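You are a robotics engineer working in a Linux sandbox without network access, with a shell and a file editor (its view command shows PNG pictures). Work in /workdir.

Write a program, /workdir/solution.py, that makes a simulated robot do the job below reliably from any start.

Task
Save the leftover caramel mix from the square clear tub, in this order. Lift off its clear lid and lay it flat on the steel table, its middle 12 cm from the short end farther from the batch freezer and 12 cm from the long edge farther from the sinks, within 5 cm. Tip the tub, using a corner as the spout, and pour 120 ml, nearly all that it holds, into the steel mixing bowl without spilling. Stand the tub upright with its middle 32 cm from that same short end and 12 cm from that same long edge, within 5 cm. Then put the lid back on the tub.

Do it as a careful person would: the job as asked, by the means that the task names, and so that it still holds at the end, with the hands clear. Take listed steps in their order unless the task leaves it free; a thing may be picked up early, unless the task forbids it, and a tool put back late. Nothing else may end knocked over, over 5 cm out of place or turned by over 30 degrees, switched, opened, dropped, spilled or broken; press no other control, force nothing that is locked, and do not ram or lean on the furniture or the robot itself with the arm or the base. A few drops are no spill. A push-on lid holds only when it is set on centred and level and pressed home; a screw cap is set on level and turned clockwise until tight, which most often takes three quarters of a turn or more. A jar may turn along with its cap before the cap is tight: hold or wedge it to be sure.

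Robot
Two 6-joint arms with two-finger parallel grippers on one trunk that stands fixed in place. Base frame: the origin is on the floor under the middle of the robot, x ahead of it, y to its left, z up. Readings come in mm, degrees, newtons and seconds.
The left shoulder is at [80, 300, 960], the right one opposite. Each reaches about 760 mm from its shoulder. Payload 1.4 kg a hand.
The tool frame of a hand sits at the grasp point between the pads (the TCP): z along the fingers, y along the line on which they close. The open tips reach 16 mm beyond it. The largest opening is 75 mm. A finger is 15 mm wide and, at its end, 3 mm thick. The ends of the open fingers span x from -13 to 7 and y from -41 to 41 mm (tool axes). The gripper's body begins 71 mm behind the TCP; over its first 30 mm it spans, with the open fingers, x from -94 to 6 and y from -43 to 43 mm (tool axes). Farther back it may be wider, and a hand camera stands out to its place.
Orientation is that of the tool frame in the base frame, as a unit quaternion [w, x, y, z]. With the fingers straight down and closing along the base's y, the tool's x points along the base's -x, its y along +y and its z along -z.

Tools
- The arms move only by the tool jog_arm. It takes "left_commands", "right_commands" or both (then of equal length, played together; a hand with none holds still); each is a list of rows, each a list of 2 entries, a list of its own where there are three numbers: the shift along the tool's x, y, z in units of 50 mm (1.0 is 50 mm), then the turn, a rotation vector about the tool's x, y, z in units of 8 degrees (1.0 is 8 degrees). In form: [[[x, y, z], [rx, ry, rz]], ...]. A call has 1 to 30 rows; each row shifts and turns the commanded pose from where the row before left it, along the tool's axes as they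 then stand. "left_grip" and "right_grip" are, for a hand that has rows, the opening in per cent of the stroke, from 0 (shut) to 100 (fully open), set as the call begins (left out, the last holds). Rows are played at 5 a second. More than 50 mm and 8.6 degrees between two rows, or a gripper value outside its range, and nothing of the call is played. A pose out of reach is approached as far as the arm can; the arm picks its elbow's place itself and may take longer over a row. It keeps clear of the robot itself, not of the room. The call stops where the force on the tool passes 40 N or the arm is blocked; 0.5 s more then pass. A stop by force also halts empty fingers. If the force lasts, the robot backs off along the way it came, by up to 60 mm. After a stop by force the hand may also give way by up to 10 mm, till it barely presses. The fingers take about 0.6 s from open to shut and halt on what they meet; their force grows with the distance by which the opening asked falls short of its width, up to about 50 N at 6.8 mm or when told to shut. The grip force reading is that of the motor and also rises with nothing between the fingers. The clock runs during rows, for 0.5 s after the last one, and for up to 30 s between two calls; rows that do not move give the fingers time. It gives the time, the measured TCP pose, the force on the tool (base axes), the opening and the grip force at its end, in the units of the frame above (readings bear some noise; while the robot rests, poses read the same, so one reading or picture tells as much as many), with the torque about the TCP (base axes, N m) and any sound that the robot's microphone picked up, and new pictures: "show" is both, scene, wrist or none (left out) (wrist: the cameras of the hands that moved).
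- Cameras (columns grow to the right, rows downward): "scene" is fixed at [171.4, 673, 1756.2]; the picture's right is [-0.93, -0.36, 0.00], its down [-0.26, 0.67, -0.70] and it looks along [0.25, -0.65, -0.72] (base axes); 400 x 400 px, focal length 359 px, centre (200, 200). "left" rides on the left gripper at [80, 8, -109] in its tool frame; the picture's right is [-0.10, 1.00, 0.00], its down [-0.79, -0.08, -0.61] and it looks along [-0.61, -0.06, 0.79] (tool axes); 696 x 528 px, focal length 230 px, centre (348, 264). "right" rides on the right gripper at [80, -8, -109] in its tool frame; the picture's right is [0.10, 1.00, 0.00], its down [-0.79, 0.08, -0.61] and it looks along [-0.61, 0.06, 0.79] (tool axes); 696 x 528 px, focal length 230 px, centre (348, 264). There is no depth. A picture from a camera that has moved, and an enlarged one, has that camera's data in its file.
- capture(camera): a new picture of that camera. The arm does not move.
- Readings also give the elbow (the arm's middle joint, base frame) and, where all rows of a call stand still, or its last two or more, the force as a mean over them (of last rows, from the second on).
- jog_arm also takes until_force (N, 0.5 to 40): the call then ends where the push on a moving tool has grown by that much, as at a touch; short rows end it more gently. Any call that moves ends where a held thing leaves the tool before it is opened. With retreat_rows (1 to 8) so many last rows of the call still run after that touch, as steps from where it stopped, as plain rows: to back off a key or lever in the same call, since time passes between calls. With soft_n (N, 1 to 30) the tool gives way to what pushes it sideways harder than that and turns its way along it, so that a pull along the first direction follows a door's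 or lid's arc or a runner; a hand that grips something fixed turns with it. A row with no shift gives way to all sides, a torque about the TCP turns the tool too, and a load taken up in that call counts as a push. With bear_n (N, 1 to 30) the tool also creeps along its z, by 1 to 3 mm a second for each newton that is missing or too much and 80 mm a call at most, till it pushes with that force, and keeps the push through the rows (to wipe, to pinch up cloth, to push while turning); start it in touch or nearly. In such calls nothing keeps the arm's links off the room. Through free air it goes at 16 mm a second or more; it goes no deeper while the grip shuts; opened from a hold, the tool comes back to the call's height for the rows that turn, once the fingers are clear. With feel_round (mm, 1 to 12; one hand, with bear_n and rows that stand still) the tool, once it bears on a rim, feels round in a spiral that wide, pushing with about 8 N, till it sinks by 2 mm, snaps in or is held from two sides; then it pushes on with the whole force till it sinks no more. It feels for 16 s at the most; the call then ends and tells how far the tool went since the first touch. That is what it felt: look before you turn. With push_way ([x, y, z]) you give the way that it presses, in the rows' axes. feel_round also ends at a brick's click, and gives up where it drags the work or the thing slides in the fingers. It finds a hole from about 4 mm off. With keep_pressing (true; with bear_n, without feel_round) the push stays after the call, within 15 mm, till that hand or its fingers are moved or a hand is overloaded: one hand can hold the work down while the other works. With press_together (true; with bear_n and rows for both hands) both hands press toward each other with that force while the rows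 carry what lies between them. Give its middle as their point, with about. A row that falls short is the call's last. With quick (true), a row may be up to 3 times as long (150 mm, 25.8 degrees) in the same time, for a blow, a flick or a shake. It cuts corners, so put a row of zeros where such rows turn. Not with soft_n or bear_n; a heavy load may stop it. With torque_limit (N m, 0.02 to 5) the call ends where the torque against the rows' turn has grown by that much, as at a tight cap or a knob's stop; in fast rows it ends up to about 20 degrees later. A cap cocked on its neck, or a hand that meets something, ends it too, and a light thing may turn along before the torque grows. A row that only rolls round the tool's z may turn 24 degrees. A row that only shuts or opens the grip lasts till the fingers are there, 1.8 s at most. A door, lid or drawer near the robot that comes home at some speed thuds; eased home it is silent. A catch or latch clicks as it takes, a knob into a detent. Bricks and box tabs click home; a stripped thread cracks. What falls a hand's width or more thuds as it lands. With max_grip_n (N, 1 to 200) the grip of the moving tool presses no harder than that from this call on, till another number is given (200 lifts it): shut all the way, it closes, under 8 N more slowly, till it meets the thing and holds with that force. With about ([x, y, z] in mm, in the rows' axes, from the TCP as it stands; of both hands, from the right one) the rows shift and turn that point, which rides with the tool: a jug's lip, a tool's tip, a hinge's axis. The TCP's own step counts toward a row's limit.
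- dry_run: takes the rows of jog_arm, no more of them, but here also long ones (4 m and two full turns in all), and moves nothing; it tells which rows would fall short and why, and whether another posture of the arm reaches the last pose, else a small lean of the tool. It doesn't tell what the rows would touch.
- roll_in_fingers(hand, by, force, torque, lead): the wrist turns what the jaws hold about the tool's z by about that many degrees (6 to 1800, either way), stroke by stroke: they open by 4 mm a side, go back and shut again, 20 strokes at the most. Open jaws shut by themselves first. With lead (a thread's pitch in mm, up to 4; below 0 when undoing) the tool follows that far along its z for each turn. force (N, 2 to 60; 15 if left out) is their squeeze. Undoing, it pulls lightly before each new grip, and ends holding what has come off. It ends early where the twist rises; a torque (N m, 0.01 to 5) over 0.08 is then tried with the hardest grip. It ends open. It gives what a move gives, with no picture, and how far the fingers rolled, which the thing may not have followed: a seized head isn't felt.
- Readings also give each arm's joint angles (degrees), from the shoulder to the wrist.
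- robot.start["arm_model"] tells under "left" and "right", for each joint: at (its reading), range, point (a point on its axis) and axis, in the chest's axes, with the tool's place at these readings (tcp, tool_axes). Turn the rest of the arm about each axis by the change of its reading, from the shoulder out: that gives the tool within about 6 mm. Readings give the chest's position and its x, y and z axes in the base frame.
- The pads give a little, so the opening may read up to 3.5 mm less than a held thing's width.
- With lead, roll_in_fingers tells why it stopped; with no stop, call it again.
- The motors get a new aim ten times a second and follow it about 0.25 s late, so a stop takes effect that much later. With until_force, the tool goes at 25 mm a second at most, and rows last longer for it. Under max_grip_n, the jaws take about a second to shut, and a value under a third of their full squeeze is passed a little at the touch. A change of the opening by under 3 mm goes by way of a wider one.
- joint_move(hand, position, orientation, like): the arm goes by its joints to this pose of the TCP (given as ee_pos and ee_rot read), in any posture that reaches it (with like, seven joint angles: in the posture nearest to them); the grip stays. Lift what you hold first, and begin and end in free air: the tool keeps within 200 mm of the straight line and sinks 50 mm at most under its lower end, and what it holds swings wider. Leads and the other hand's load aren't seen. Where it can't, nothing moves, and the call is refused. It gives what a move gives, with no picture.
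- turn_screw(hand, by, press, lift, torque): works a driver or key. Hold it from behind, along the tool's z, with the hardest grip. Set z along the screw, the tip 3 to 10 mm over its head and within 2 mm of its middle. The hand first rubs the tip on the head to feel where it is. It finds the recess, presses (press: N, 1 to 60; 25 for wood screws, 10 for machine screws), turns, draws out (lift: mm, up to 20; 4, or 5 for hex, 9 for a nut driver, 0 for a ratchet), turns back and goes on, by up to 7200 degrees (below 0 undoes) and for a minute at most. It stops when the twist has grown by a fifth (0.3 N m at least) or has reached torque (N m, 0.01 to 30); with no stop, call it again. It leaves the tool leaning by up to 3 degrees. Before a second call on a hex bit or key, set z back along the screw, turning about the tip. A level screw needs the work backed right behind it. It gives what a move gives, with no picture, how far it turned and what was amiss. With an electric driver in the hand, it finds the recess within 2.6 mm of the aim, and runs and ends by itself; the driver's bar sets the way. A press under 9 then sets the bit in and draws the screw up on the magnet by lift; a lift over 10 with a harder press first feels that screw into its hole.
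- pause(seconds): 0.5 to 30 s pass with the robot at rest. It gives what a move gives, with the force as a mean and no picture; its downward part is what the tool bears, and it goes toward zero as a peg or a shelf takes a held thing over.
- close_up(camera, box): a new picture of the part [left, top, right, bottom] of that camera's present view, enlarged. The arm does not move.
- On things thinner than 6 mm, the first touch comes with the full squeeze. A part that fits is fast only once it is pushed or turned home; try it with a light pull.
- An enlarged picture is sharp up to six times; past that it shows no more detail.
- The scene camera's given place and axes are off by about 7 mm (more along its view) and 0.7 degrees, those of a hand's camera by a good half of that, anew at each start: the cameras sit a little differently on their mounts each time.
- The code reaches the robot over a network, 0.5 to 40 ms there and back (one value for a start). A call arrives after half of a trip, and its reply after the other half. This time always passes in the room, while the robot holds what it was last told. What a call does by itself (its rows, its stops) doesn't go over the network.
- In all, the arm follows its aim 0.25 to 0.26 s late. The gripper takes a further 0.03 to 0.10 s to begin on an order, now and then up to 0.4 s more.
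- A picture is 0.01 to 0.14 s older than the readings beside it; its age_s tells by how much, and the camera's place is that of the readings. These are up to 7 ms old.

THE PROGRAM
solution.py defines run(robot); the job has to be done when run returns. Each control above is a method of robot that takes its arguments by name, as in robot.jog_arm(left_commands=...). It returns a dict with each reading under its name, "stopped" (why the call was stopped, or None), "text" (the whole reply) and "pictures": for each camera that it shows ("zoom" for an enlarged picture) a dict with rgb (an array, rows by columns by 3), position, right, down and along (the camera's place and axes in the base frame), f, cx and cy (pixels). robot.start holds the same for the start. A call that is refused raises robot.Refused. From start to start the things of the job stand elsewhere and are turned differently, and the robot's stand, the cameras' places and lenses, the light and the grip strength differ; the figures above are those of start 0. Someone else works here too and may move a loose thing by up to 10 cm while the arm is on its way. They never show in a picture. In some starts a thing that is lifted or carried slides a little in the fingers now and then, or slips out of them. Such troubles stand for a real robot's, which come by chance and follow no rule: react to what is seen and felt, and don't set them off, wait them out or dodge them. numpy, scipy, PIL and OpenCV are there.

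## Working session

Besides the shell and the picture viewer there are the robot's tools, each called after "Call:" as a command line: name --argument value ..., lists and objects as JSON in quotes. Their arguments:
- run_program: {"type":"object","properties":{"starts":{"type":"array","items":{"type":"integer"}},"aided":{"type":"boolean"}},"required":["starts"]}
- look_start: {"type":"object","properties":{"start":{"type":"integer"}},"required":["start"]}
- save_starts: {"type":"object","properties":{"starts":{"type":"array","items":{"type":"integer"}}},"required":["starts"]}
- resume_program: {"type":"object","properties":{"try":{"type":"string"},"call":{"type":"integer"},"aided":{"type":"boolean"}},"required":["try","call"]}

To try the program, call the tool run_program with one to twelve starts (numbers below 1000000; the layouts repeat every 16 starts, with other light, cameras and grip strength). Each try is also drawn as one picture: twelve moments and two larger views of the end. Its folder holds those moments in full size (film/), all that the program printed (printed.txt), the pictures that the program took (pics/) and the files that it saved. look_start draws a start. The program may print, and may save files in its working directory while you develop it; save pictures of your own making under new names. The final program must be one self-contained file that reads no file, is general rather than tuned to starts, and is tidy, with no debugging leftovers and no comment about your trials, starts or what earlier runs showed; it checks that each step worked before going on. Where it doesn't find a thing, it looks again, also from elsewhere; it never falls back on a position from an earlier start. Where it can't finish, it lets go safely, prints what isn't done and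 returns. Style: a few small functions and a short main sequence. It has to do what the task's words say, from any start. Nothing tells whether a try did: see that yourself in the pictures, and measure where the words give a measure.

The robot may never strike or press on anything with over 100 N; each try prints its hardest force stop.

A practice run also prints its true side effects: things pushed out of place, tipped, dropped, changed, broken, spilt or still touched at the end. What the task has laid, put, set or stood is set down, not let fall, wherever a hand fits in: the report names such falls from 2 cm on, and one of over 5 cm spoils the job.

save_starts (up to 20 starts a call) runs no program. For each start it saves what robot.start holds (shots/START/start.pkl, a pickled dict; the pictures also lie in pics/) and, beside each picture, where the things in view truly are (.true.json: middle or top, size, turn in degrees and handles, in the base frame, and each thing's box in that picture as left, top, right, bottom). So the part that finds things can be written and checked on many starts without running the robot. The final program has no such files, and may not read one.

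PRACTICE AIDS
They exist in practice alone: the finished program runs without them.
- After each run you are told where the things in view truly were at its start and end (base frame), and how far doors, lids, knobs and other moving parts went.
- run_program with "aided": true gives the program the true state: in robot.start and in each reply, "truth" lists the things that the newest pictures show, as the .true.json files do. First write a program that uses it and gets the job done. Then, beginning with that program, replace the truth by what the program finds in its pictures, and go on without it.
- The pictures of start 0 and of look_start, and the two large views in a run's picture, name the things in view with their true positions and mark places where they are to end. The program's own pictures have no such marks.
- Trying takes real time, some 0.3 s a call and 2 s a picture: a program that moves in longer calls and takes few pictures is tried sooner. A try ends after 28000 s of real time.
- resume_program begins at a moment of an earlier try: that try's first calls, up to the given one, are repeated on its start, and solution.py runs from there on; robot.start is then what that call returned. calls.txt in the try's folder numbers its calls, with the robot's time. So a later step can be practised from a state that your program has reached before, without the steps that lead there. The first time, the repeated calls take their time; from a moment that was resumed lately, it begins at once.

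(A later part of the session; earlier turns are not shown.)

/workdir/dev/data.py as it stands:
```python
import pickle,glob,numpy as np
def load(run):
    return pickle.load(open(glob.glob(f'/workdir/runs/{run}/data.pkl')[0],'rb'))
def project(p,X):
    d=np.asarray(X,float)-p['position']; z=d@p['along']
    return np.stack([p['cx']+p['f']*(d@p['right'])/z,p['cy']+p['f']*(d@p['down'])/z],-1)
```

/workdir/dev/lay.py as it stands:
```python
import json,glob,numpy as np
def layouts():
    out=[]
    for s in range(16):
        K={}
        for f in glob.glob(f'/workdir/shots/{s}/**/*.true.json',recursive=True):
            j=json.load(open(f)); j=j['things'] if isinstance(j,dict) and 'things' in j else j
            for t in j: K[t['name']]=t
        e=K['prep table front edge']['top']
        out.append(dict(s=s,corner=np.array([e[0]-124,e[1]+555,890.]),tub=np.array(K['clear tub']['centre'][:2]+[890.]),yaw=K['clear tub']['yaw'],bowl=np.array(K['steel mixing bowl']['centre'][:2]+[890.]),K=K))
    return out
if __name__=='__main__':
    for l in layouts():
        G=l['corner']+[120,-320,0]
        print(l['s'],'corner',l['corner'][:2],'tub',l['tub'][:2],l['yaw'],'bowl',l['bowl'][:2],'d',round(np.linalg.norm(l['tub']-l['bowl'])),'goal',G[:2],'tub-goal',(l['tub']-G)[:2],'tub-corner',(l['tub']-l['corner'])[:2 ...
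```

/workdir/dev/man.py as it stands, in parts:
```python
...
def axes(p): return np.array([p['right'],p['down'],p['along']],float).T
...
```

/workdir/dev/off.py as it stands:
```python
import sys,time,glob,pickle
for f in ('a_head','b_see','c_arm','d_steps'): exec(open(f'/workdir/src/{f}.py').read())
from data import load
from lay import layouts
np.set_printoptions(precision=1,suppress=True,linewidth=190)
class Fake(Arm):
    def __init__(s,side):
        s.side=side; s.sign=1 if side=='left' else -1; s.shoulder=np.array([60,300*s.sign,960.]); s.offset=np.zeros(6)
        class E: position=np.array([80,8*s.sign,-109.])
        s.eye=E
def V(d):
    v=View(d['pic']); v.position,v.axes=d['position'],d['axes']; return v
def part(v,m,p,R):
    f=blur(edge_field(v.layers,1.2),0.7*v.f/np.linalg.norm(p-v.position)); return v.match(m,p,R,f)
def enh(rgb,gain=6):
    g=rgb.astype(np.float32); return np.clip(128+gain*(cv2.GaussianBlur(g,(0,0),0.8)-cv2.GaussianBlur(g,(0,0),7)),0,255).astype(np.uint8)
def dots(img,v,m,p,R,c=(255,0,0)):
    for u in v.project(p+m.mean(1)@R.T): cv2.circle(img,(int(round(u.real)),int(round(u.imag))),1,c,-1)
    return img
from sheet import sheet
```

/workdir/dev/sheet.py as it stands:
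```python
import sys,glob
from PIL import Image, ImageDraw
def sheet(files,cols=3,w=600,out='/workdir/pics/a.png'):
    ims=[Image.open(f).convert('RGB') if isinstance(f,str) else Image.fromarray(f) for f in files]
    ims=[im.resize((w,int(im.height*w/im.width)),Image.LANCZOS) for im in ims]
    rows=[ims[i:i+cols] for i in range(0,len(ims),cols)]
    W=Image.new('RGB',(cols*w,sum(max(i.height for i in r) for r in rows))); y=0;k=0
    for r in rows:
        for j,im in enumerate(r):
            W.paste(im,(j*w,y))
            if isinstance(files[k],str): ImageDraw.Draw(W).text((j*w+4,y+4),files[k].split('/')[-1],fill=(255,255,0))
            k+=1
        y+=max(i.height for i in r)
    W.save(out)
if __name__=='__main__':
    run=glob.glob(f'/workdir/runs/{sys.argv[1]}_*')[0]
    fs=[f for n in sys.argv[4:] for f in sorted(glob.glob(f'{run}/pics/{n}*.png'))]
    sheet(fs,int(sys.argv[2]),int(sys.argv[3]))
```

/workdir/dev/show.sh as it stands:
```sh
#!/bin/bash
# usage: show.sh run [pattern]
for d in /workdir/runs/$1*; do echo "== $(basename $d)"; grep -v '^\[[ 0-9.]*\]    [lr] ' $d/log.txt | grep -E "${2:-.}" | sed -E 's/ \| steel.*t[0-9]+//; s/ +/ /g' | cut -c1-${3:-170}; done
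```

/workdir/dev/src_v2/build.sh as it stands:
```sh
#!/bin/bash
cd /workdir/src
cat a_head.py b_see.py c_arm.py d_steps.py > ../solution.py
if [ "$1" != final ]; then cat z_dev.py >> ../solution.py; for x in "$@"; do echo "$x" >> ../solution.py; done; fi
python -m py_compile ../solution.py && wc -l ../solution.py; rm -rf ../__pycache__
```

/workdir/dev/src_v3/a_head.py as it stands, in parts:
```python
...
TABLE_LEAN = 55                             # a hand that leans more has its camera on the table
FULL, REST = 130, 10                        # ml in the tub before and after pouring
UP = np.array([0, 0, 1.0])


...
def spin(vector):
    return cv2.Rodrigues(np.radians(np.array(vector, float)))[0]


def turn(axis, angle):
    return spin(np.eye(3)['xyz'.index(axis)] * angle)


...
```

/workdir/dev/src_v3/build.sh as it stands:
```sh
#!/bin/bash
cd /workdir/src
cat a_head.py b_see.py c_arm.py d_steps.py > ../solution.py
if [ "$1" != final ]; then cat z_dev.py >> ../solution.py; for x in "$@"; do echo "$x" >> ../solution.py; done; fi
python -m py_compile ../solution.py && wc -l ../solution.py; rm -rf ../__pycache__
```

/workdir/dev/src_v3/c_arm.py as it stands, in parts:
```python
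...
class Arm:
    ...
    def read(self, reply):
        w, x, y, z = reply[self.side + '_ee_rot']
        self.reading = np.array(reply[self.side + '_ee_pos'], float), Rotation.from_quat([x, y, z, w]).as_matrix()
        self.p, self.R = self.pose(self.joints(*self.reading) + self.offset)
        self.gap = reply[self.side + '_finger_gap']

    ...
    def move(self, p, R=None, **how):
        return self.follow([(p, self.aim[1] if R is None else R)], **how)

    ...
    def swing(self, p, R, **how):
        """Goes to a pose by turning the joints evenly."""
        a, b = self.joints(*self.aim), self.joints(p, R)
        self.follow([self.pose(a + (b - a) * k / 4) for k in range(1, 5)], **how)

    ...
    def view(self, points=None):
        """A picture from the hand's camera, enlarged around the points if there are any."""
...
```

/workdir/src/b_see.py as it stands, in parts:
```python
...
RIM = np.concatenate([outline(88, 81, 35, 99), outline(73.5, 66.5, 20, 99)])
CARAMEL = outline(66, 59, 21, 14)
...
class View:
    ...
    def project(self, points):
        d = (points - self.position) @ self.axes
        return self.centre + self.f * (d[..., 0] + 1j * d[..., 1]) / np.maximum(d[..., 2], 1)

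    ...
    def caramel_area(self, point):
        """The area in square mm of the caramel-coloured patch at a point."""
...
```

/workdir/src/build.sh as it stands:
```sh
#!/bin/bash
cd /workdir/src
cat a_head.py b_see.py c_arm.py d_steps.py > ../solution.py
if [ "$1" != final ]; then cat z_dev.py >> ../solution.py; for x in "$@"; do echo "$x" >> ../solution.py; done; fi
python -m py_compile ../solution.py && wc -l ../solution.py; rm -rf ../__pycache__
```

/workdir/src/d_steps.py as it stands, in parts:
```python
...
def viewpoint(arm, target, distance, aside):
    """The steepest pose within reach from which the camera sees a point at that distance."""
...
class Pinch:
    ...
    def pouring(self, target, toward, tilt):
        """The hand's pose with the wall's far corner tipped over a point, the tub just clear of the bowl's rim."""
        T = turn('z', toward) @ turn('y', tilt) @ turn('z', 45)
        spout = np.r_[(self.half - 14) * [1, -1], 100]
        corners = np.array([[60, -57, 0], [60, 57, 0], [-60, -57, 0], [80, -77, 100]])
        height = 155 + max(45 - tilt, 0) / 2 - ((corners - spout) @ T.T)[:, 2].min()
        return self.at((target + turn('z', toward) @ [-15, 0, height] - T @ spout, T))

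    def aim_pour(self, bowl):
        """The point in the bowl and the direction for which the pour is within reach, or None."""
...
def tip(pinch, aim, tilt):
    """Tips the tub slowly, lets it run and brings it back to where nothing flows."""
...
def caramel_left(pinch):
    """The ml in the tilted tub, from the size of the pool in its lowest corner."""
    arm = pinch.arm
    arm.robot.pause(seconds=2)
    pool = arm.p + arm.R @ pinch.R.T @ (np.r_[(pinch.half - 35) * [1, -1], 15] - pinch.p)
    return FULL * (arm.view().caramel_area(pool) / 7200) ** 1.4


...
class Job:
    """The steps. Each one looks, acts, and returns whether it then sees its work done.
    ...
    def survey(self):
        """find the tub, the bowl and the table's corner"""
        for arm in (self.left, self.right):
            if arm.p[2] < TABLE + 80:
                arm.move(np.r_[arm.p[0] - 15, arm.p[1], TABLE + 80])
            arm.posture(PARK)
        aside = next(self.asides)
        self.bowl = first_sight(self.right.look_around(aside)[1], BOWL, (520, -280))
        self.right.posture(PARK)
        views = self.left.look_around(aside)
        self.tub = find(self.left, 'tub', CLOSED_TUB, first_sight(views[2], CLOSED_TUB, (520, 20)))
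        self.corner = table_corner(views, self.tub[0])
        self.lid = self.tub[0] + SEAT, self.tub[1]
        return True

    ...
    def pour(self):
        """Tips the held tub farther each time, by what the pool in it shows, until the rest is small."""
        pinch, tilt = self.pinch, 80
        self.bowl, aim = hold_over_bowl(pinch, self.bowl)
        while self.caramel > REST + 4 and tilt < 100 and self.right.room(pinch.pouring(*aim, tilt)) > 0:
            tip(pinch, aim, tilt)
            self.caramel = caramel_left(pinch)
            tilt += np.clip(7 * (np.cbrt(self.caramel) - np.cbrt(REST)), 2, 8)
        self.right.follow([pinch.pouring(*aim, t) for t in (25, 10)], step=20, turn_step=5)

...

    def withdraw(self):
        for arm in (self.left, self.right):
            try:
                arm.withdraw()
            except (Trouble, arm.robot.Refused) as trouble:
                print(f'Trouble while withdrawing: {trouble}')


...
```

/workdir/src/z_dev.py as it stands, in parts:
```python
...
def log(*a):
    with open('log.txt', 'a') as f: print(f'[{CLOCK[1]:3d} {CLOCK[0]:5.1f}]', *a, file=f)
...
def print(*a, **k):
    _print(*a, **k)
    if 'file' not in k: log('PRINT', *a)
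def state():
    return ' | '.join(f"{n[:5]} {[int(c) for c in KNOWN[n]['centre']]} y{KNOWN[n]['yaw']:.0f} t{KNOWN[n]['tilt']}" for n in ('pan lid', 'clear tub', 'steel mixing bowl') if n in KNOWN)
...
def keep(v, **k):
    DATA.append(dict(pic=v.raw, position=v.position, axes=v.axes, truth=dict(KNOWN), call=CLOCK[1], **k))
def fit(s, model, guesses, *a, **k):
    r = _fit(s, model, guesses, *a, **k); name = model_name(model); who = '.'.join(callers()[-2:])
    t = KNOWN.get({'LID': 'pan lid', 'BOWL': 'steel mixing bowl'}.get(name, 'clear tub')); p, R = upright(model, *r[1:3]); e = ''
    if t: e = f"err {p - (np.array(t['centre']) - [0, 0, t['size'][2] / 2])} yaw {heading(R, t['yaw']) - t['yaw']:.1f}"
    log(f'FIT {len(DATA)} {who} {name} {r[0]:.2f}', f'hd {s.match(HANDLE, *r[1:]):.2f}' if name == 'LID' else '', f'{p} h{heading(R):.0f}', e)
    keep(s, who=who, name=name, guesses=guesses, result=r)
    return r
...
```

```bash
cd /workdir/src && cat >> z_dev.py <<'E'
WEDGE = None
_pour = Job.pour
def wedge_shots(job, label):
    pinch, arm = job.pinch, job.right
    arm.robot.pause(seconds=5)
    T = arm.R @ pinch.R.T; o = arm.p - T @ pinch.p
    for a, pts in ((job.left, o - job.shift + np.concatenate([RIM, CARAMEL]) * [1.4, 1.4, 1] @ T.T), (arm, None), (arm, o + CARAMEL * 1.3 @ T.T)):
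        v = a.view(pts)
        keep(v, who='wedge', name=a.side, label=label, pose=(o - job.shift * (a is job.left), T @ turn('z', 90 * pinch.quarter)))
    log('WEDGE', label, state())
def pour(job):
    if not WEDGE: return _pour(job)
    pinch = job.pinch; aim = pinch.aim_pour(job.bowl)
    job.left.swing(*viewpoint(job.left, aim[0] + [0, 90, 260], 330, 0))
    for t in WEDGE:
        if t > 50:
            tip(pinch, aim, t); wedge_shots(job, (t, 45))
            job.right.move(*pinch.pouring(*aim, 25), step=15, turn_step=3); wedge_shots(job, (t, 25))
            job.right.move(*pinch.pouring(*aim, 45), step=15, turn_step=3)
        else:
            job.right.move(*pinch.pouring(*aim, t), step=15, turn_step=3); job.right.move(*pinch.pouring(*aim, t)); wedge_shots(job, (0, t))
    raise SystemExit
Job.pour = pour
E
./build.sh "WEDGE = [10, 16, 22, 28, 35, 45, 72, 76, 80]"
```

```text
1024 ../solution.py
```

Call:
run_program --starts '[5,10]' --aided true

```text
start 5: the program ran to its end; ended at 227 s after 156 calls; force stops 0; side effects: gastro tub tipped; gastro tub is still touched; gastro tub doesn't lie flat; picture: runs/025_start5/film.png
truly, at the start (base frame, mm): pan lid middle [558.0, 53.0, 996.0], turned 4.0 degrees; prep table front edge top [454.0, -135.0, 890.0], turned -90.0 degrees; clear tub middle [558.0, 53.0, 940.0], turned 4.0 degrees; steel mixing bowl middle [439.0, -251.0, 952.0], turned -7.0 degrees; ice cream scoop middle [625.0, 260.0, 903.0], turned -86.0 degrees
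truly, at the end (base frame, mm): pan lid middle [453.0, 296.0, 899.0], turned -1.0 degrees; prep table front edge top [454.0, -135.0, 890.0], turned -90.0 degrees; clear tub middle [395.0, -137.0, 1150.0], turned -18.0 degrees; steel mixing bowl middle [439.0, -251.0, 952.0], turned -7.0 degrees
truly, parts that move: kitchen scale tare button slides from 0 (shut) to 2 (open) mm: -0 at the start, -0 to -0 on the way, -0 at the end
Traceback (most recent call last):
  File "solution.py", line 977, in run
    try: _run(Spy(robot))
         ~~~~^^^^^^^^^^^^
  File "solution.py", line 904, in run
    while steps and job.attempt(steps[0]):
                    ~~~~~~~~~~~^^^^^^^^^^
  File "solution.py", line 886, in attempt
    if step():
       ~~~~^^
  File "solution.py", line 842, in empty_tub
    self.pour()
    ~~~~~~~~~^^
  File "solution.py", line 1022, in pour
    raise SystemExit
SystemExit

start 10: the program ran to its end; ended at 339 s after 270 calls; force stops 0; side effects: none; picture: runs/025_start10/film.png
truly, at the start (base frame, mm): pan lid middle [470.0, 3.0, 996.0], turned 1.0 degrees; prep table front edge top [504.0, -135.0, 890.0], turned -90.0 degrees; clear tub middle [470.0, 3.0, 940.0], turned 1.0 degrees; steel mixing bowl middle [490.0, -293.0, 952.0], turned 173.0 degrees; ice cream scoop middle [675.0, 260.0, 903.0], turned -86.0 degrees
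truly, at the end (base frame, mm): pan lid middle [498.0, 298.0, 899.0], turned 0.0 degrees; prep table front edge top [504.0, -135.0, 890.0], turned -90.0 degrees; clear tub middle [486.0, 10.0, 940.0], turned -3.0 degrees; steel mixing bowl middle [490.0, -293.0, 952.0], turned 173.0 degrees
Trouble: the left hand cannot reach [ 377.  -77. 1262.]
Trouble: the left hand cannot reach [ 371.  -74. 1266.]
Trouble: the left hand cannot reach [ 370.  -73. 1266.]
Trouble: the left hand cannot reach [ 371.  -74. 1266.]
Trouble: the left hand cannot reach [ 370.  -73. 1266.]
Trouble: the left hand cannot reach [ 371.  -73. 1266.]
Not done: pour the caramel into the bowl; stand the tub at its place; put the lid back on the tub
```

```bash
cd /workdir/dev && ./show.sh 025_start5 'WEDGE' 150; cat > t35.py <<'E'
exec(open('off.py').read())
D=[d for d in load('025_start5') if d['who']=='wedge']
ims=[]
for d in D[0::3][:12]:
    v=V(d); s,p,R=v.fit(RIM,[(d['pose'][0]+dd,d['pose'][1]) for dd in ([0,0,0],[8,0,0],[-8,0,0],[0,8,0],[0,-8,0],[0,0,8],[0,0,-8])])
    print(d['label'],round(s,2),p-d['pose'][0],round(np.degrees(np.arccos(R[2,2])),1),d['truth']['clear tub']['tilt'])
    ims.append(dots(v.rgb.copy(),v,RIM,p,R))
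sheet(ims[:6:2]+ims[5:6]+[d['pic']['rgb'] for d in D[2::3][:6:2]+D[2::3][5:6]]+[D[3*k+2]['pic']['rgb'] for k in (6,7,10,11)],4,470)
E
python t35.py
```

```text
== 025_start5
[ 75 98.9] WEDGE (0, 10) pan l [453, 296, 899] y-1 t0 | clear [391, -135, 1125] y-25 t11
[ 81 106.2] WEDGE (0, 16) pan l [453, 296, 899] y-1 t0 | clear [393, -134, 1131] y-25 t16
[ 87 113.5] WEDGE (0, 22) pan l [453, 296, 899] y-1 t0 | clear [392, -132, 1138] y-24 t22
[ 93 121.0] WEDGE (0, 28) pan l [453, 296, 899] y-1 t0 | clear [393, -132, 1136] y-23 t29
[ 99 128.4] WEDGE (0, 35) pan l [453, 296, 899] y-1 t0 | clear [393, -133, 1140] y-21 t36
[105 136.1] WEDGE (0, 45) pan l [453, 296, 899] y-1 t0 | clear [397, -137, 1142] y-17 t46
[116 156.1] WEDGE (72, 45) pan l [453, 296, 899] y-1 t0 | clear [393, -136, 1143] y-16 t46
[121 163.7] WEDGE (72, 25) pan l [453, 296, 899] y-1 t0 | clear [390, -132, 1138] y-23 t26
[133 186.5] WEDGE (76, 45) pan l [453, 296, 899] y-1 t0 | clear [394, -137, 1142] y-17 t46
[138 194.2] WEDGE (76, 25) pan l [453, 296, 899] y-1 t0 | clear [388, -130, 1137] y-23 t26
[150 217.7] WEDGE (80, 45) pan l [453, 296, 899] y-1 t0 | clear [395, -137, 1142] y-17 t46
[155 225.2] WEDGE (80, 25) pan l [453, 296, 899] y-1 t0 | clear [389, -132, 1137] y-23 t26
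(0, 10) 0.56 [-7.6  3.5 -9.2] 14.4 11
(0, 16) 0.47 [ 3.4 -2.4 -2.8] 12.4 16
(0, 22) 0.24 [ 0.8 -5.  -2. ] 22.2 22
(0, 28) 0.22 [ 0.3 -3.2 -1.4] 28.0 29
(0, 35) 0.2 [-4.6  6.8 -3.5] 36.2 36
(0, 45) 0.24 [-0.9  3.4  0.8] 45.8 46
(72, 45) 0.24 [1.8 1.6 1.8] 45.5 46
(72, 25) 0.21 [ 3.9 -5.9 -0.3] 26.0 26
(76, 45) 0.24 [2.4 1.1 1.7] 45.7 46
(76, 25) 0.2 [-0.4  9.1  2.8] 24.4 26
(80, 45) 0.24 [0.9 2.7 1.3] 46.0 46
(80, 25) 0.21 [ 5.1 -5.1  0.1] 25.2 26
```

View /workdir/pics/a.png

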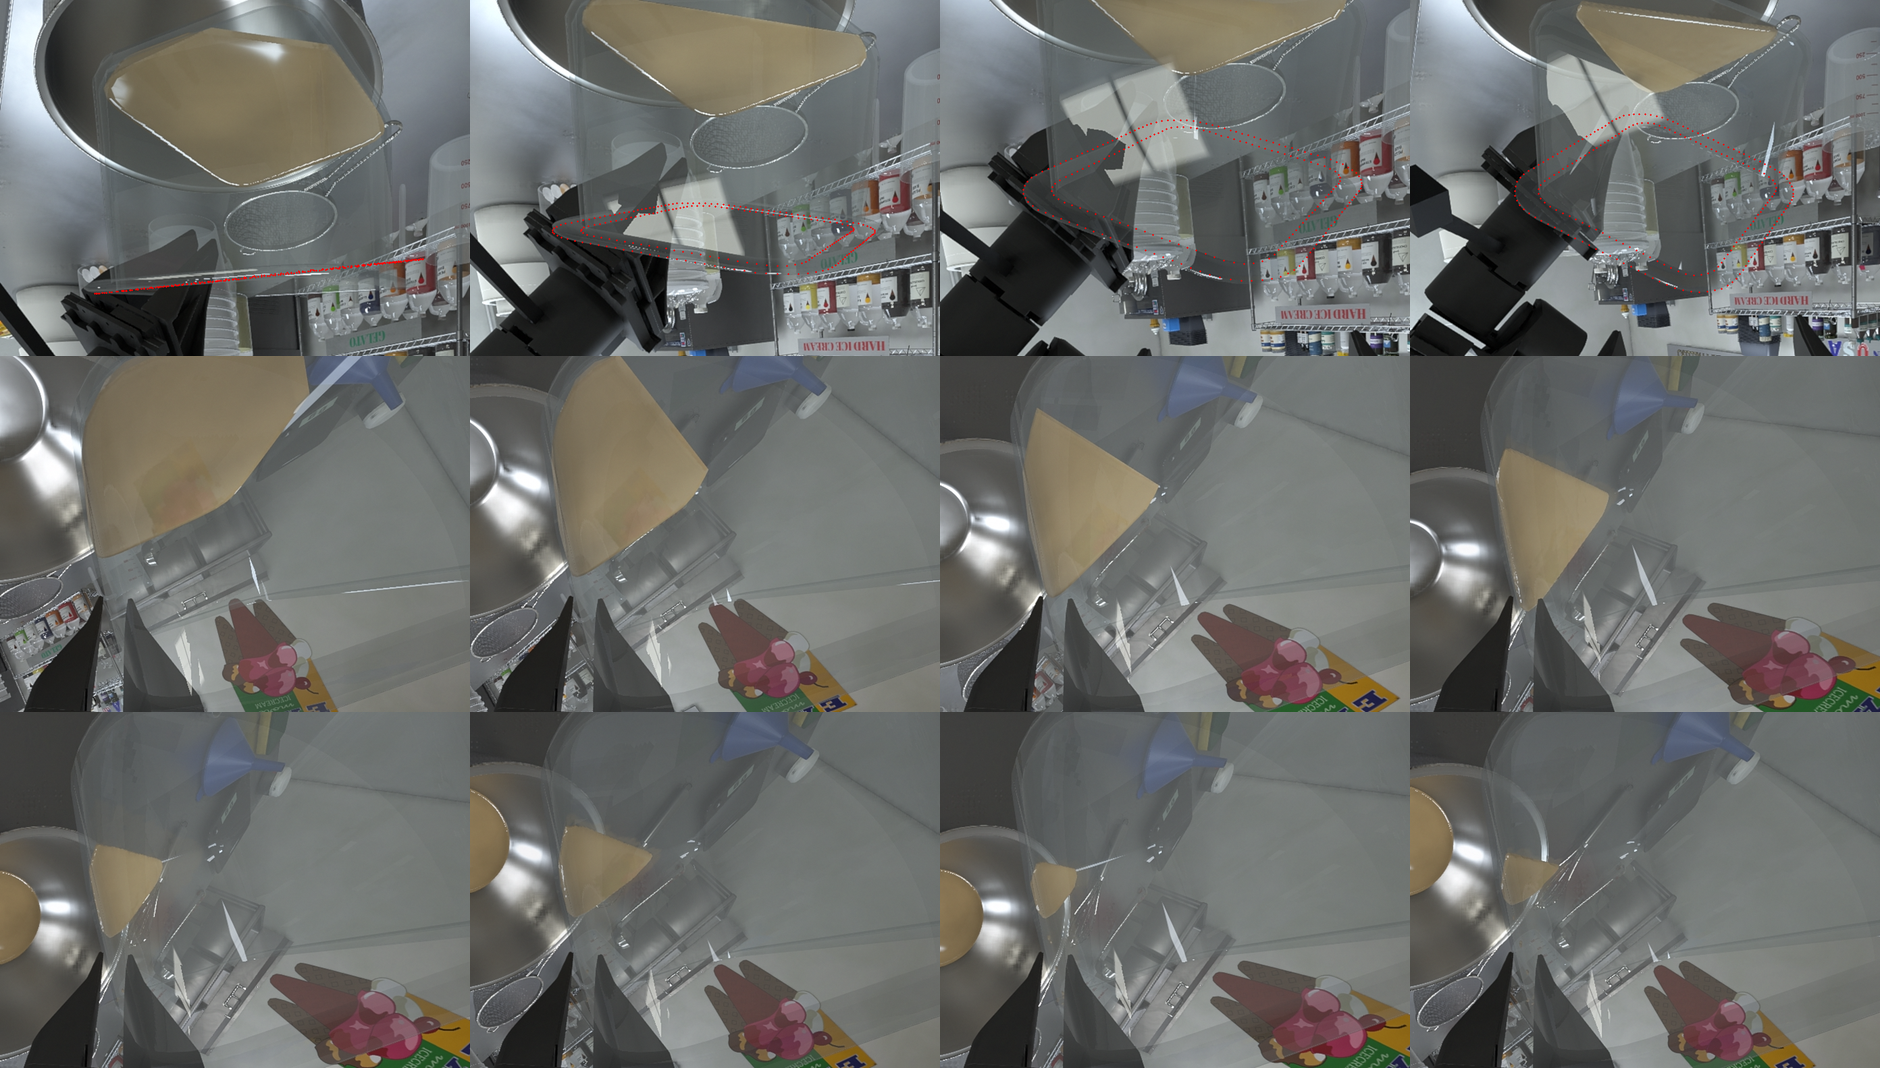

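```bash
cd /workdir/dev && cat > t36.py <<'E'
exec(open('off.py').read())
from scipy.optimize import least_squares
D=[d for d in load('025_start5') if d['who']=='wedge']
def contour(d,v):
    p,R=d['pose']; c=np.array([p+R@[x,y,15] for x in(-45,45) for y in(-40,40)]); low=c[c[:,2].argmin()]
    rgb=cv2.GaussianBlur(v.rgb,(0,0),0.6).astype(float); w=(rgb[...,0]-rgb[...,2])/(rgb.sum(2)+30)
    n,lab,st,cen=cv2.connectedComponentsWithStats(np.uint8(w>0.075),connectivity=4)
    u=v.project(low); rr,cc=np.indices(lab.shape); near=lab[(abs(cc+1j*rr-u)<25*v.f/np.linalg.norm(low-v.position))&(lab>0)]
    m=np.uint8(lab==np.bincount(near).argmax()); big=cv2.resize(m*255,None,fx=4,fy=4,interpolation=cv2.INTER_LINEAR)>127
    c=max(cv2.findContours(np.uint8(big),cv2.RETR_EXTERNAL,cv2.CHAIN_APPROX_NONE)[0],key=len)[:,0]; c=(c-1.5)/4
    c=c[(c[:,0]>2)&(c[:,1]>2)&(c[:,0]<693)&(c[:,1]<525)]; c=c[::max(len(c)//120,1)]
    q=(c@[1,1j]-v.centre)/v.f; return np.c_[q.real,q.imag,np.ones(len(q))]@v.axes.T,low,c
def sdf(P,z0,rho,draft,r=21):
    a=66+(P[:,2]-12.5)*draft; q=np.abs(P[:,:2])-np.c_[a-r,a-7-r]
    wall=np.hypot(*np.maximum(q,0).T)+np.minimum(q.max(1),0)-r; k=np.c_[wall+rho,z0-P[:,2]+rho]
    return np.hypot(*np.maximum(k,0).T)+np.minimum(k.max(1),0)-rho
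g=np.mgrid[-74:74:1.,-67:67:1.,0:100:.5].reshape(3,-1).T+[.5,.5,.25]
for cam,sel,joint in (('right wide',D[1::3],1),('right zoom',D[2::3],1),('left',D[0::3][:4],0)):
    S=[(d,V(d)) for d in sel]; S=[(d,v,*contour(d,v)) for d,v in S]; N=len(S)
    def planes(x,k):
        d,v,rays,low,_=S[k]; p,R=d['pose']; t=x[8+N+3*k:11+N+3*k] if not joint else 0
        p=p+R@(x[:3]+t); R=R@spin(x[3:6]); h=p[2]+x[8+k]
        return (v.position+rays*((h-v.position[2])/rays[:,2])[:,None]-p)@R,R
    def res(x):
        return np.concatenate([sdf(planes(x,k)[0],3,x[6],x[7]) for k in range(N)]+[x[:3]/8,x[3:6]/1.0*2,[(x[7]-.07)*100],x[8+N:]/3])
    x=np.r_[np.zeros(6),8,.07,[s[3][2]-s[0]['pose'][0][2]+(18 if s[0]['label'][0]==0 else 0) for s in S],np.zeros(0 if joint else 3*N)]
    x=least_squares(res,x,loss='soft_l1',f_scale=.7).x
    G=g[sdf(g,3,x[6],x[7])<0]
    print(cam,'pose',x[:6],'fillet %.1f draft %.3f'%tuple(x[6:8]),'median res %.2f'%np.median(abs(res(x))))
    vols=[((G@planes(x,k)[1][2])<x[8+k]).sum()/2000 for k in range(N)]
    print('   ',[(S[k][0]['label'],round(vols[k],1)) for k in range(N)]); print('    level of first',np.sort(G[:,2])[int(np.mean(vols[:4])*2000)])
    if cam=='right wide':
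        for k,(d,v,_,low,_) in enumerate(S):
            if d['label'][1]==45: a=v.caramel_area(low); print('    area',d['label'],round(a),'formula',round(130*(a/7200)**1.4,1),'fit',round(vols[k],1))
E
python t36.py | sed 's/np.float64//g'
```

```text
right wide pose [ 0.3  7.6 -0.6  1.3 -0.8  2.2] fillet 11.6 draft 0.013 median res 0.71
    [((0, 10), (561.8)), ((0, 16), (124.6)), ((0, 22), (116.6)), ((0, 28), (114.8)), ((0, 35), (106.8)), ((0, 45), (99.8)), ((72, 45), (28.8)), ((72, 25), (28.3)), ((76, 45), (14.8)), ((76, 25), (13.5)), ((80, 45), (6.4)), ((80, 25), (5.2))]
    level of first 18.75
    area (0, 45) 6181 formula 105.0 fit 99.8
    area (72, 45) 2603 formula 31.3 fit 28.8
    area (76, 45) 1757 formula 18.1 fit 14.8
    area (80, 45) 1070 formula 9.0 fit 6.4
right zoom pose [ 0.4  7.3 -0.7  0.8 -1.1  1.6] fillet 11.6 draft 0.005 median res 0.70
    [((0, 10), (114.5)), ((0, 16), (121.9)), ((0, 22), (117.2)), ((0, 28), (115.9)), ((0, 35), (108.4)), ((0, 45), (102.0)), ((72, 45), (29.8)), ((72, 25), (28.5)), ((76, 45), (15.6)), ((76, 25), (13.9)), ((80, 45), (6.9)), ((80, 25), (5.5))]
    level of first 11.75
left pose [-295.9  179.8   39.2   -0.    -0.     0. ] fillet 17.7 draft 0.070 median res 0.06
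    [((0, 10), (0.0)), ((0, 16), (0.0)), ((0, 22), (0.0)), ((0, 28), (0.0))]
    level of first 3.25
```

```bash
cd /workdir/dev && cat > t37.py <<'E'
exec(open('t36.py').read().split("for cam,sel,joint")[0])
def outline_of(R,h,x):
    xs=np.arange(-130,130,.5); X,Y=np.meshgrid(xs,xs); P=np.c_[X.ravel(),Y.ravel(),np.full(X.size,h)]@R
    return (sdf(P,3,x[0],x[1])<0).reshape(X.shape)
def analyse(sel,draft,show):
    S=[(d,V(d)) for d in sel]; S=[(d,v,*contour(d,v)) for d,v in S]; N=len(S)
    def planes(x,k):
        d,v,rays,low,_=S[k]; p,R=d['pose']; p=p+R@x[:3]; R=R@spin(x[3:6]); h=p[2]+x[10+k]
        W=spin([x[8],x[9],0]); R=W@R; rays=rays@W.T; c=p+W@(v.position-p)
        return (c+rays*((h-c[2])/rays[:,2])[:,None]-p)@R,R
    def res(x):
        return np.concatenate([sdf(planes(x,k)[0],3,x[6],x[7]) for k in range(N)]+[x[:3]/8,x[3:6]/2,[(x[7]-draft)*3000],x[8:10]*2])
    x=np.r_[np.zeros(6),8,draft,0,0,[s[3][2]-s[0]['pose'][0][2]+(18 if s[0]['label'][0]==0 else 0) for s in S]]
    x=least_squares(res,x,loss='soft_l1',f_scale=.7).x; G=g[sdf(g,3,x[6],x[7])<0]
    vols=[((G@planes(x,k)[1][2])<x[10+k]).sum()/2000 for k in range(N)]
    print('draft',draft,'pose',x[:6],'world',x[8:10],'fillet %.1f'%x[6],'median res %.2f'%np.median(abs(res(x)))); print('   ',np.array(vols))
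    if show:
        ims=[]
        for k in range(N):
            P,R=planes(x,k); im=np.dstack([np.uint8(outline_of(R,x[10+k],x[6:8]))*120]*3)
            for q in P@R.T: cv2.circle(im,(int((q[0]+130)*2),int((q[1]+130)*2)),2,(255,255,0),-1)
            ims.append(im)
        sheet(ims[:8],4,440)
analyse(D[4::3],0.07,True); analyse(D[4::3],0.04,False); analyse(D[5::3],0.07,False)
E
python t37.py
```

```text
draft 0.07 pose [-15.1   6.5   9.7   3.8   3.1   4. ] world [-4.1 -3.4] fillet 9.1 median res 0.68
    [100.3  95.   94.1  87.7  86.6  24.5  23.4  12.4  10.9   5.4   4.4]
draft 0.04 pose [-21.3   5.6  13.4   4.3   4.5   4.1] world [-4.4 -4.8] fillet 9.1 median res 0.68
    [93.6 88.6 87.7 81.6 81.  23.3 22.5 11.9 10.6  5.3  4.4]
draft 0.07 pose [-11.6   6.7   7.5   3.4   2.2   4. ] world [-3.7 -2.6] fillet 9.6 median res 0.65
    [104.1 100.5 100.4  93.6  92.2  26.1  24.5  13.3  11.7   5.7   4.9]
```

View /workdir/pics/a.png

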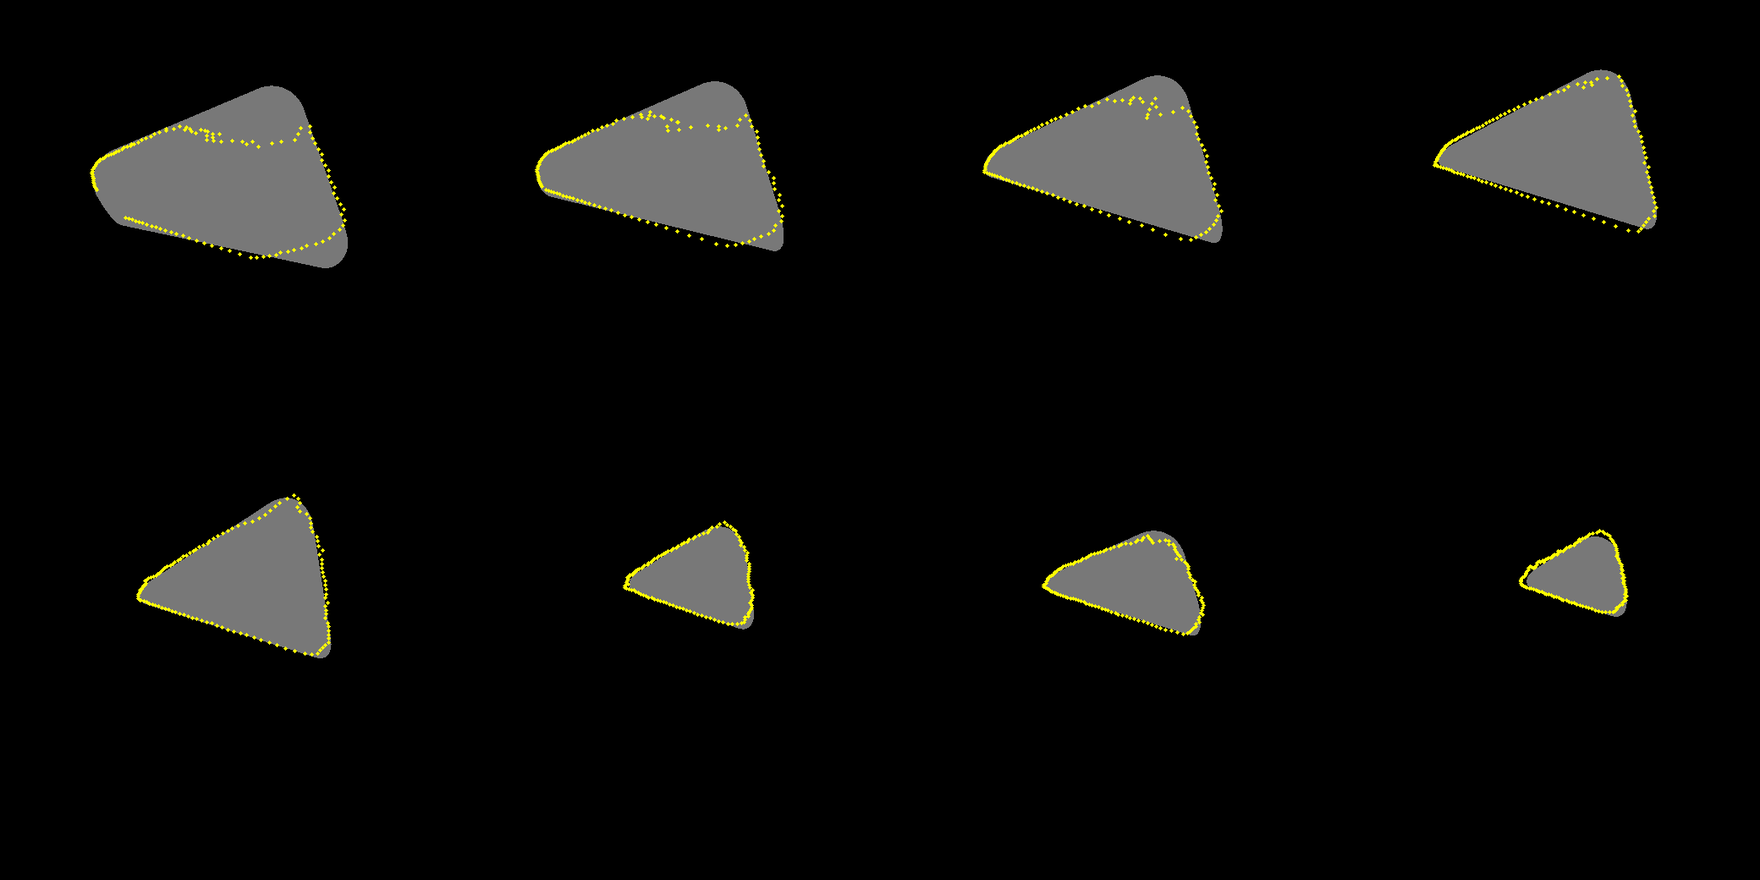

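```bash
cd /workdir/dev && cat > t38.py <<'E'
exec(open('t36.py').read().split("for cam,sel,joint")[0])
def pool_line(R,vol,rho,draft,G):
    z=G@R[2]; h=np.partition(z,int(vol*2000))[int(vol*2000)]; c=(G[abs(z-h)<.6]).mean(0); c=c+R[2]*(h-c@R[2])
    t=np.radians(np.arange(0,361,2.)); d=np.c_[np.cos(t),np.sin(t),0*t]@R; lo,hi=np.zeros(len(t)),np.full(len(t),200.)
    for _ in range(12):
        m=(lo+hi)/2; ins=sdf(c+d*m[:,None],3,rho,draft)<0; lo,hi=np.where(ins,m,lo),np.where(ins,hi,m)
    return c+d*lo[:,None]
ims=[]
for rho in (9,):
  G=g[sdf(g,3,rho,.07)<0]; G=G[G[:,2]<80]
  for d in D[0::3][:6]:
    v=V(d); rgb=cv2.GaussianBlur(v.rgb,(0,0),0.8).astype(float); w=(rgb[...,0]-rgb[...,2])/(rgb.sum(2)+30)
    n,lab,st,cen=cv2.connectedComponentsWithStats(np.uint8(w>0.06),connectivity=4); m=np.uint8(lab==1+st[1:,4].argmax())
    hull=cv2.convexHull(max(cv2.findContours(m,cv2.RETR_EXTERNAL,cv2.CHAIN_APPROX_NONE)[0],key=len)); m=np.zeros_like(m); cv2.fillConvexPoly(m,hull,1)
    sd=cv2.distanceTransform(1-m,cv2.DIST_L2,5)-cv2.distanceTransform(m,cv2.DIST_L2,5)
    p,R=d['pose']; out=[]
    for vol in (100,110,120,130,140,150,160,170):
        L=pool_line(R,vol,rho,.07,G); c=L.mean(0)
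        def proj(x): return v.project(p+R@c+x[:3]+((L-c)@R.T)@spin(x[3:]).T)
        def res(x):
            u=proj(x); ok=(u.imag>3); return np.r_[map_coordinates(sd,[u.imag,u.real],order=1,mode='nearest')*ok,x[:3]/6,x[3:5]*1.5,x[5]/2]
        r=least_squares(res,np.zeros(6),loss='soft_l1',f_scale=1.5,diff_step=None,x_scale=[1,1,1,.3,.3,.3]); out.append((r.cost,vol,r.x,proj(r.x)))
    c,vol,x,u=min(out,key=lambda o:o[0]); print(rho,d['label'],'best',vol,x,'along',round(x[:3]@v.axes[:,2],1),[int(o[0]) for o in out])
    im=v.rgb.copy()
    for q in u: cv2.circle(im,(int(q.real),int(q.imag)),1,(255,0,0),-1)
    ims.append(im[:330])
sheet(ims[:6],3,620)
E
python t38.py
```

```text
9 (0, 10) best 140 [-0.6 -1.5 -5.7  1.  -1.1 -0.5] along -0.4 [2148, 1276, 724, 520, 309, 468, 726, 978]
9 (0, 16) best 140 [-0.7 -0.3 -3.7  0.3 -0.5 -1.6] along -0.9 [1725, 1546, 455, 296, 294, 395, 504, 825]
9 (0, 22) best 150 [ 0.3 -1.1 -3.8  0.8  0.3 -2.2] along 0.2 [2131, 1314, 914, 350, 246, 242, 307, 456]
9 (0, 28) best 130 [-1.1 -0.4 -1.6 -0.3 -0.6 -0.2] along -0.7 [1844, 1222, 460, 161, 161, 216, 211, 237]
9 (0, 35) best 120 [-0.4 -0.3 -0.1  0.6  0.  -0. ] along -0.0 [457, 215, 196, 225, 227, 228, 224, 259]
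9 (0, 45) best 130 [ 0.1 -0.6 -1.9  0.7 -0.2 -1. ] along 0.1 [475, 380, 351, 343, 429, 555, 667, 830]
```

View /workdir/pics/a.png

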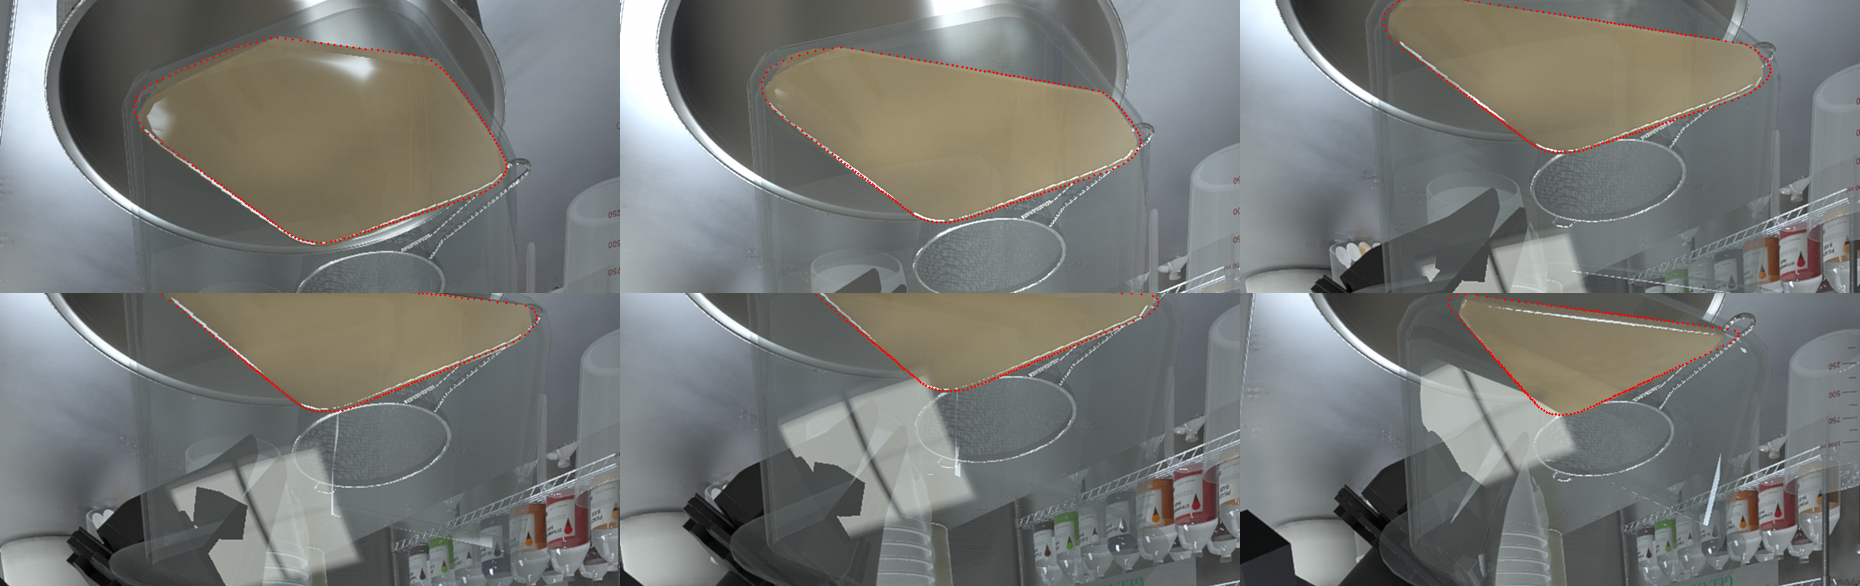

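```bash
cd /workdir/dev && cat > t39.py <<'E'
exec(open('t38.py').read().split("ims=[]")[0])
G=g[sdf(g,3,9,.07)<0]
def cap(t):
    z=G@(turn('y',t)@turn('z',45))[2]; return (z<z[G[:,2]>99.4].min()).sum()/2000
print('cap',{t:round(cap(t),1) for t in (73,75,76,77,78,79,80,81,82)})
ims=[]
for k in (5,6,8,10):
    d=D[3*k+1]; v=V(d); p,R=d['pose']; c=np.array([p+R@[x,y,15] for x in(-53,53) for y in(-46,46)]); low=c[c[:,2].argmin()]
    mm=np.linalg.norm(low-v.position)/v.f; a=v.caramel_area(low); vols=[3,6,10,15,20,30,50,90,135,160]; A=[]
    for vol in vols:
        u=v.project(p+pool_line(R,vol,9,.07,G)@R.T); A.append(cv2.contourArea(np.float32(np.c_[u.real,u.imag]))*mm**2)
    vol=np.interp(a,A,vols); print(d['label'],'measured',round(a),'-> model',round(vol,1),'formula',round(130*(a/7200)**1.4,1),'model areas',np.round(A))
    im=v.rgb.copy()
    for q in v.project(p+pool_line(R,vol,9,.07,G)@R.T)[::3]: cv2.circle(im,(int(q.real),int(q.imag)),1,(255,0,0),-1)
    ims.append(im[0:300,270:520])
sheet(ims,4,400)
E
python t39.py | sed 's/np.float64//g'
```

```text
cap {73: (29.2), 75: (21.8), 76: (18.5), 77: (15.4), 78: (12.5), 79: (9.9), 80: (7.5), 81: (5.4), 82: (3.5)}
(0, 45) measured 6654 -> model 113.1 formula 116.4 model areas [ 593.  899. 1237. 1603. 1937. 2544. 3629. 5582. 7674. 8833.]
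(72, 45) measured 2802 -> model 34.6 formula 34.7 model areas [ 596.  903. 1241. 1610. 1945. 2553. 3640. 5594. 7683. 8834.]
(76, 45) measured 1892 -> model 19.2 formula 20.0 model areas [ 595.  903. 1241. 1609. 1944. 2553. 3639. 5594. 7684. 8839.]
(80, 45) measured 1152 -> model 8.9 formula 10.0 model areas [ 599.  909. 1249. 1619. 1955. 2566. 3654. 5609. 7689. 8835.]
```

View /workdir/pics/a.png

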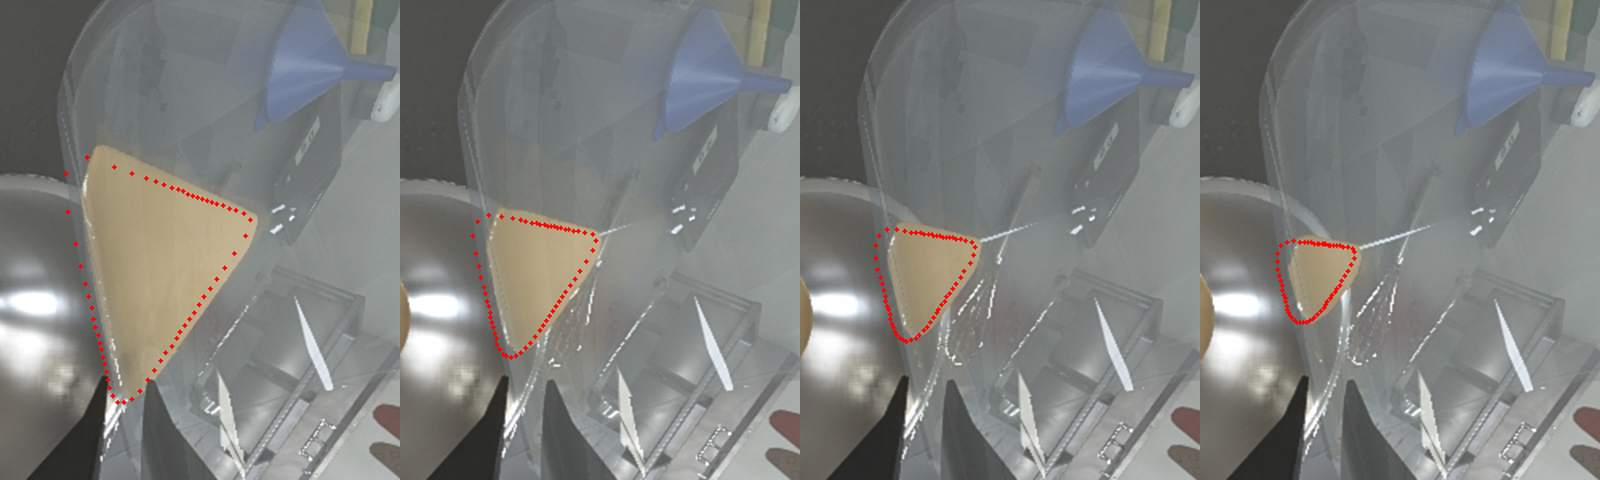

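```bash
cd /workdir/src && python - <<'E'
s=open('a_head.py').read()
s=s.replace("""FULL, REST = 130, 10                        # ml in the tub before and after pouring
""","""FULL, REST, MOST_REST = 135, 12, 15         # ml in the tub: at first, after pouring, and at most after pouring
""")
s=s.replace("""UP = np.array([0, 0, 1.0])
""","""LEFT_AREA, RIGHT_AREA = (520, 20), (520, -280)      # middles of the areas that the hands' cameras search first
UP = np.array([0, 0, 1.0])
""")
open('a_head.py','w').write(s)
s=open('d_steps.py').read()
s=s.replace("BOWL, (520, -280))","BOWL, RIGHT_AREA)").replace("CLOSED_TUB, (520, 20)))","CLOSED_TUB, LEFT_AREA))")
s=s.replace("REST + 4","MOST_REST").replace("/ 7200) ** 1.4","/ 7450) ** 1.4").replace("pinch, tilt = self.pinch, 80","pinch, tilt = self.pinch, 79.5")
s=s.replace("""    def withdraw(self):
        for arm in (self.left, self.right):""","""    def withdraw(self):
        for arm in sorted((self.left, self.right), key=lambda arm: not arm.picked):""")
open('d_steps.py','w').write(s)
E
./build.sh final; cd ..; python -m pyflakes solution.py 2>&1 | head; awk 'length>120{print FILENAME": "FNR": "length}' solution.py; python - <<'E'
import ast
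t=ast.parse(open('/workdir/solution.py').read())
src=open('/workdir/solution.py').read()
import re
fs=[(n.end_lineno-n.lineno+1,n.name) for n in ast.walk(t) if isinstance(n,ast.FunctionDef)]
print(len(fs),sorted(fs)[::-1][:12])
names=[n for _,n in fs]+[x.id for n in t.body if isinstance(n,ast.Assign) for x in ast.walk(n.targets[0]) if isinstance(x,ast.Name)]
print('unused',[n for n in names if len(re.findall(r'\b'+n+r'\b',src))<2])
E
```

```text
908 ../solution.py
python3.13: No module named pyflakes
solution.py: 811: 121
101 [(33, 'follow'), (25, 'look_around'), (22, 'empty_tub'), (17, 'fit'), (17, 'close_tub'), (16, 'stand_tub'), (15, 'take_lid'), (15, 'table_corner'), (15, 'search'), (15, 'hold_over_bowl'), (15, 'confirm'), (14, 'survey')]
unused []
```

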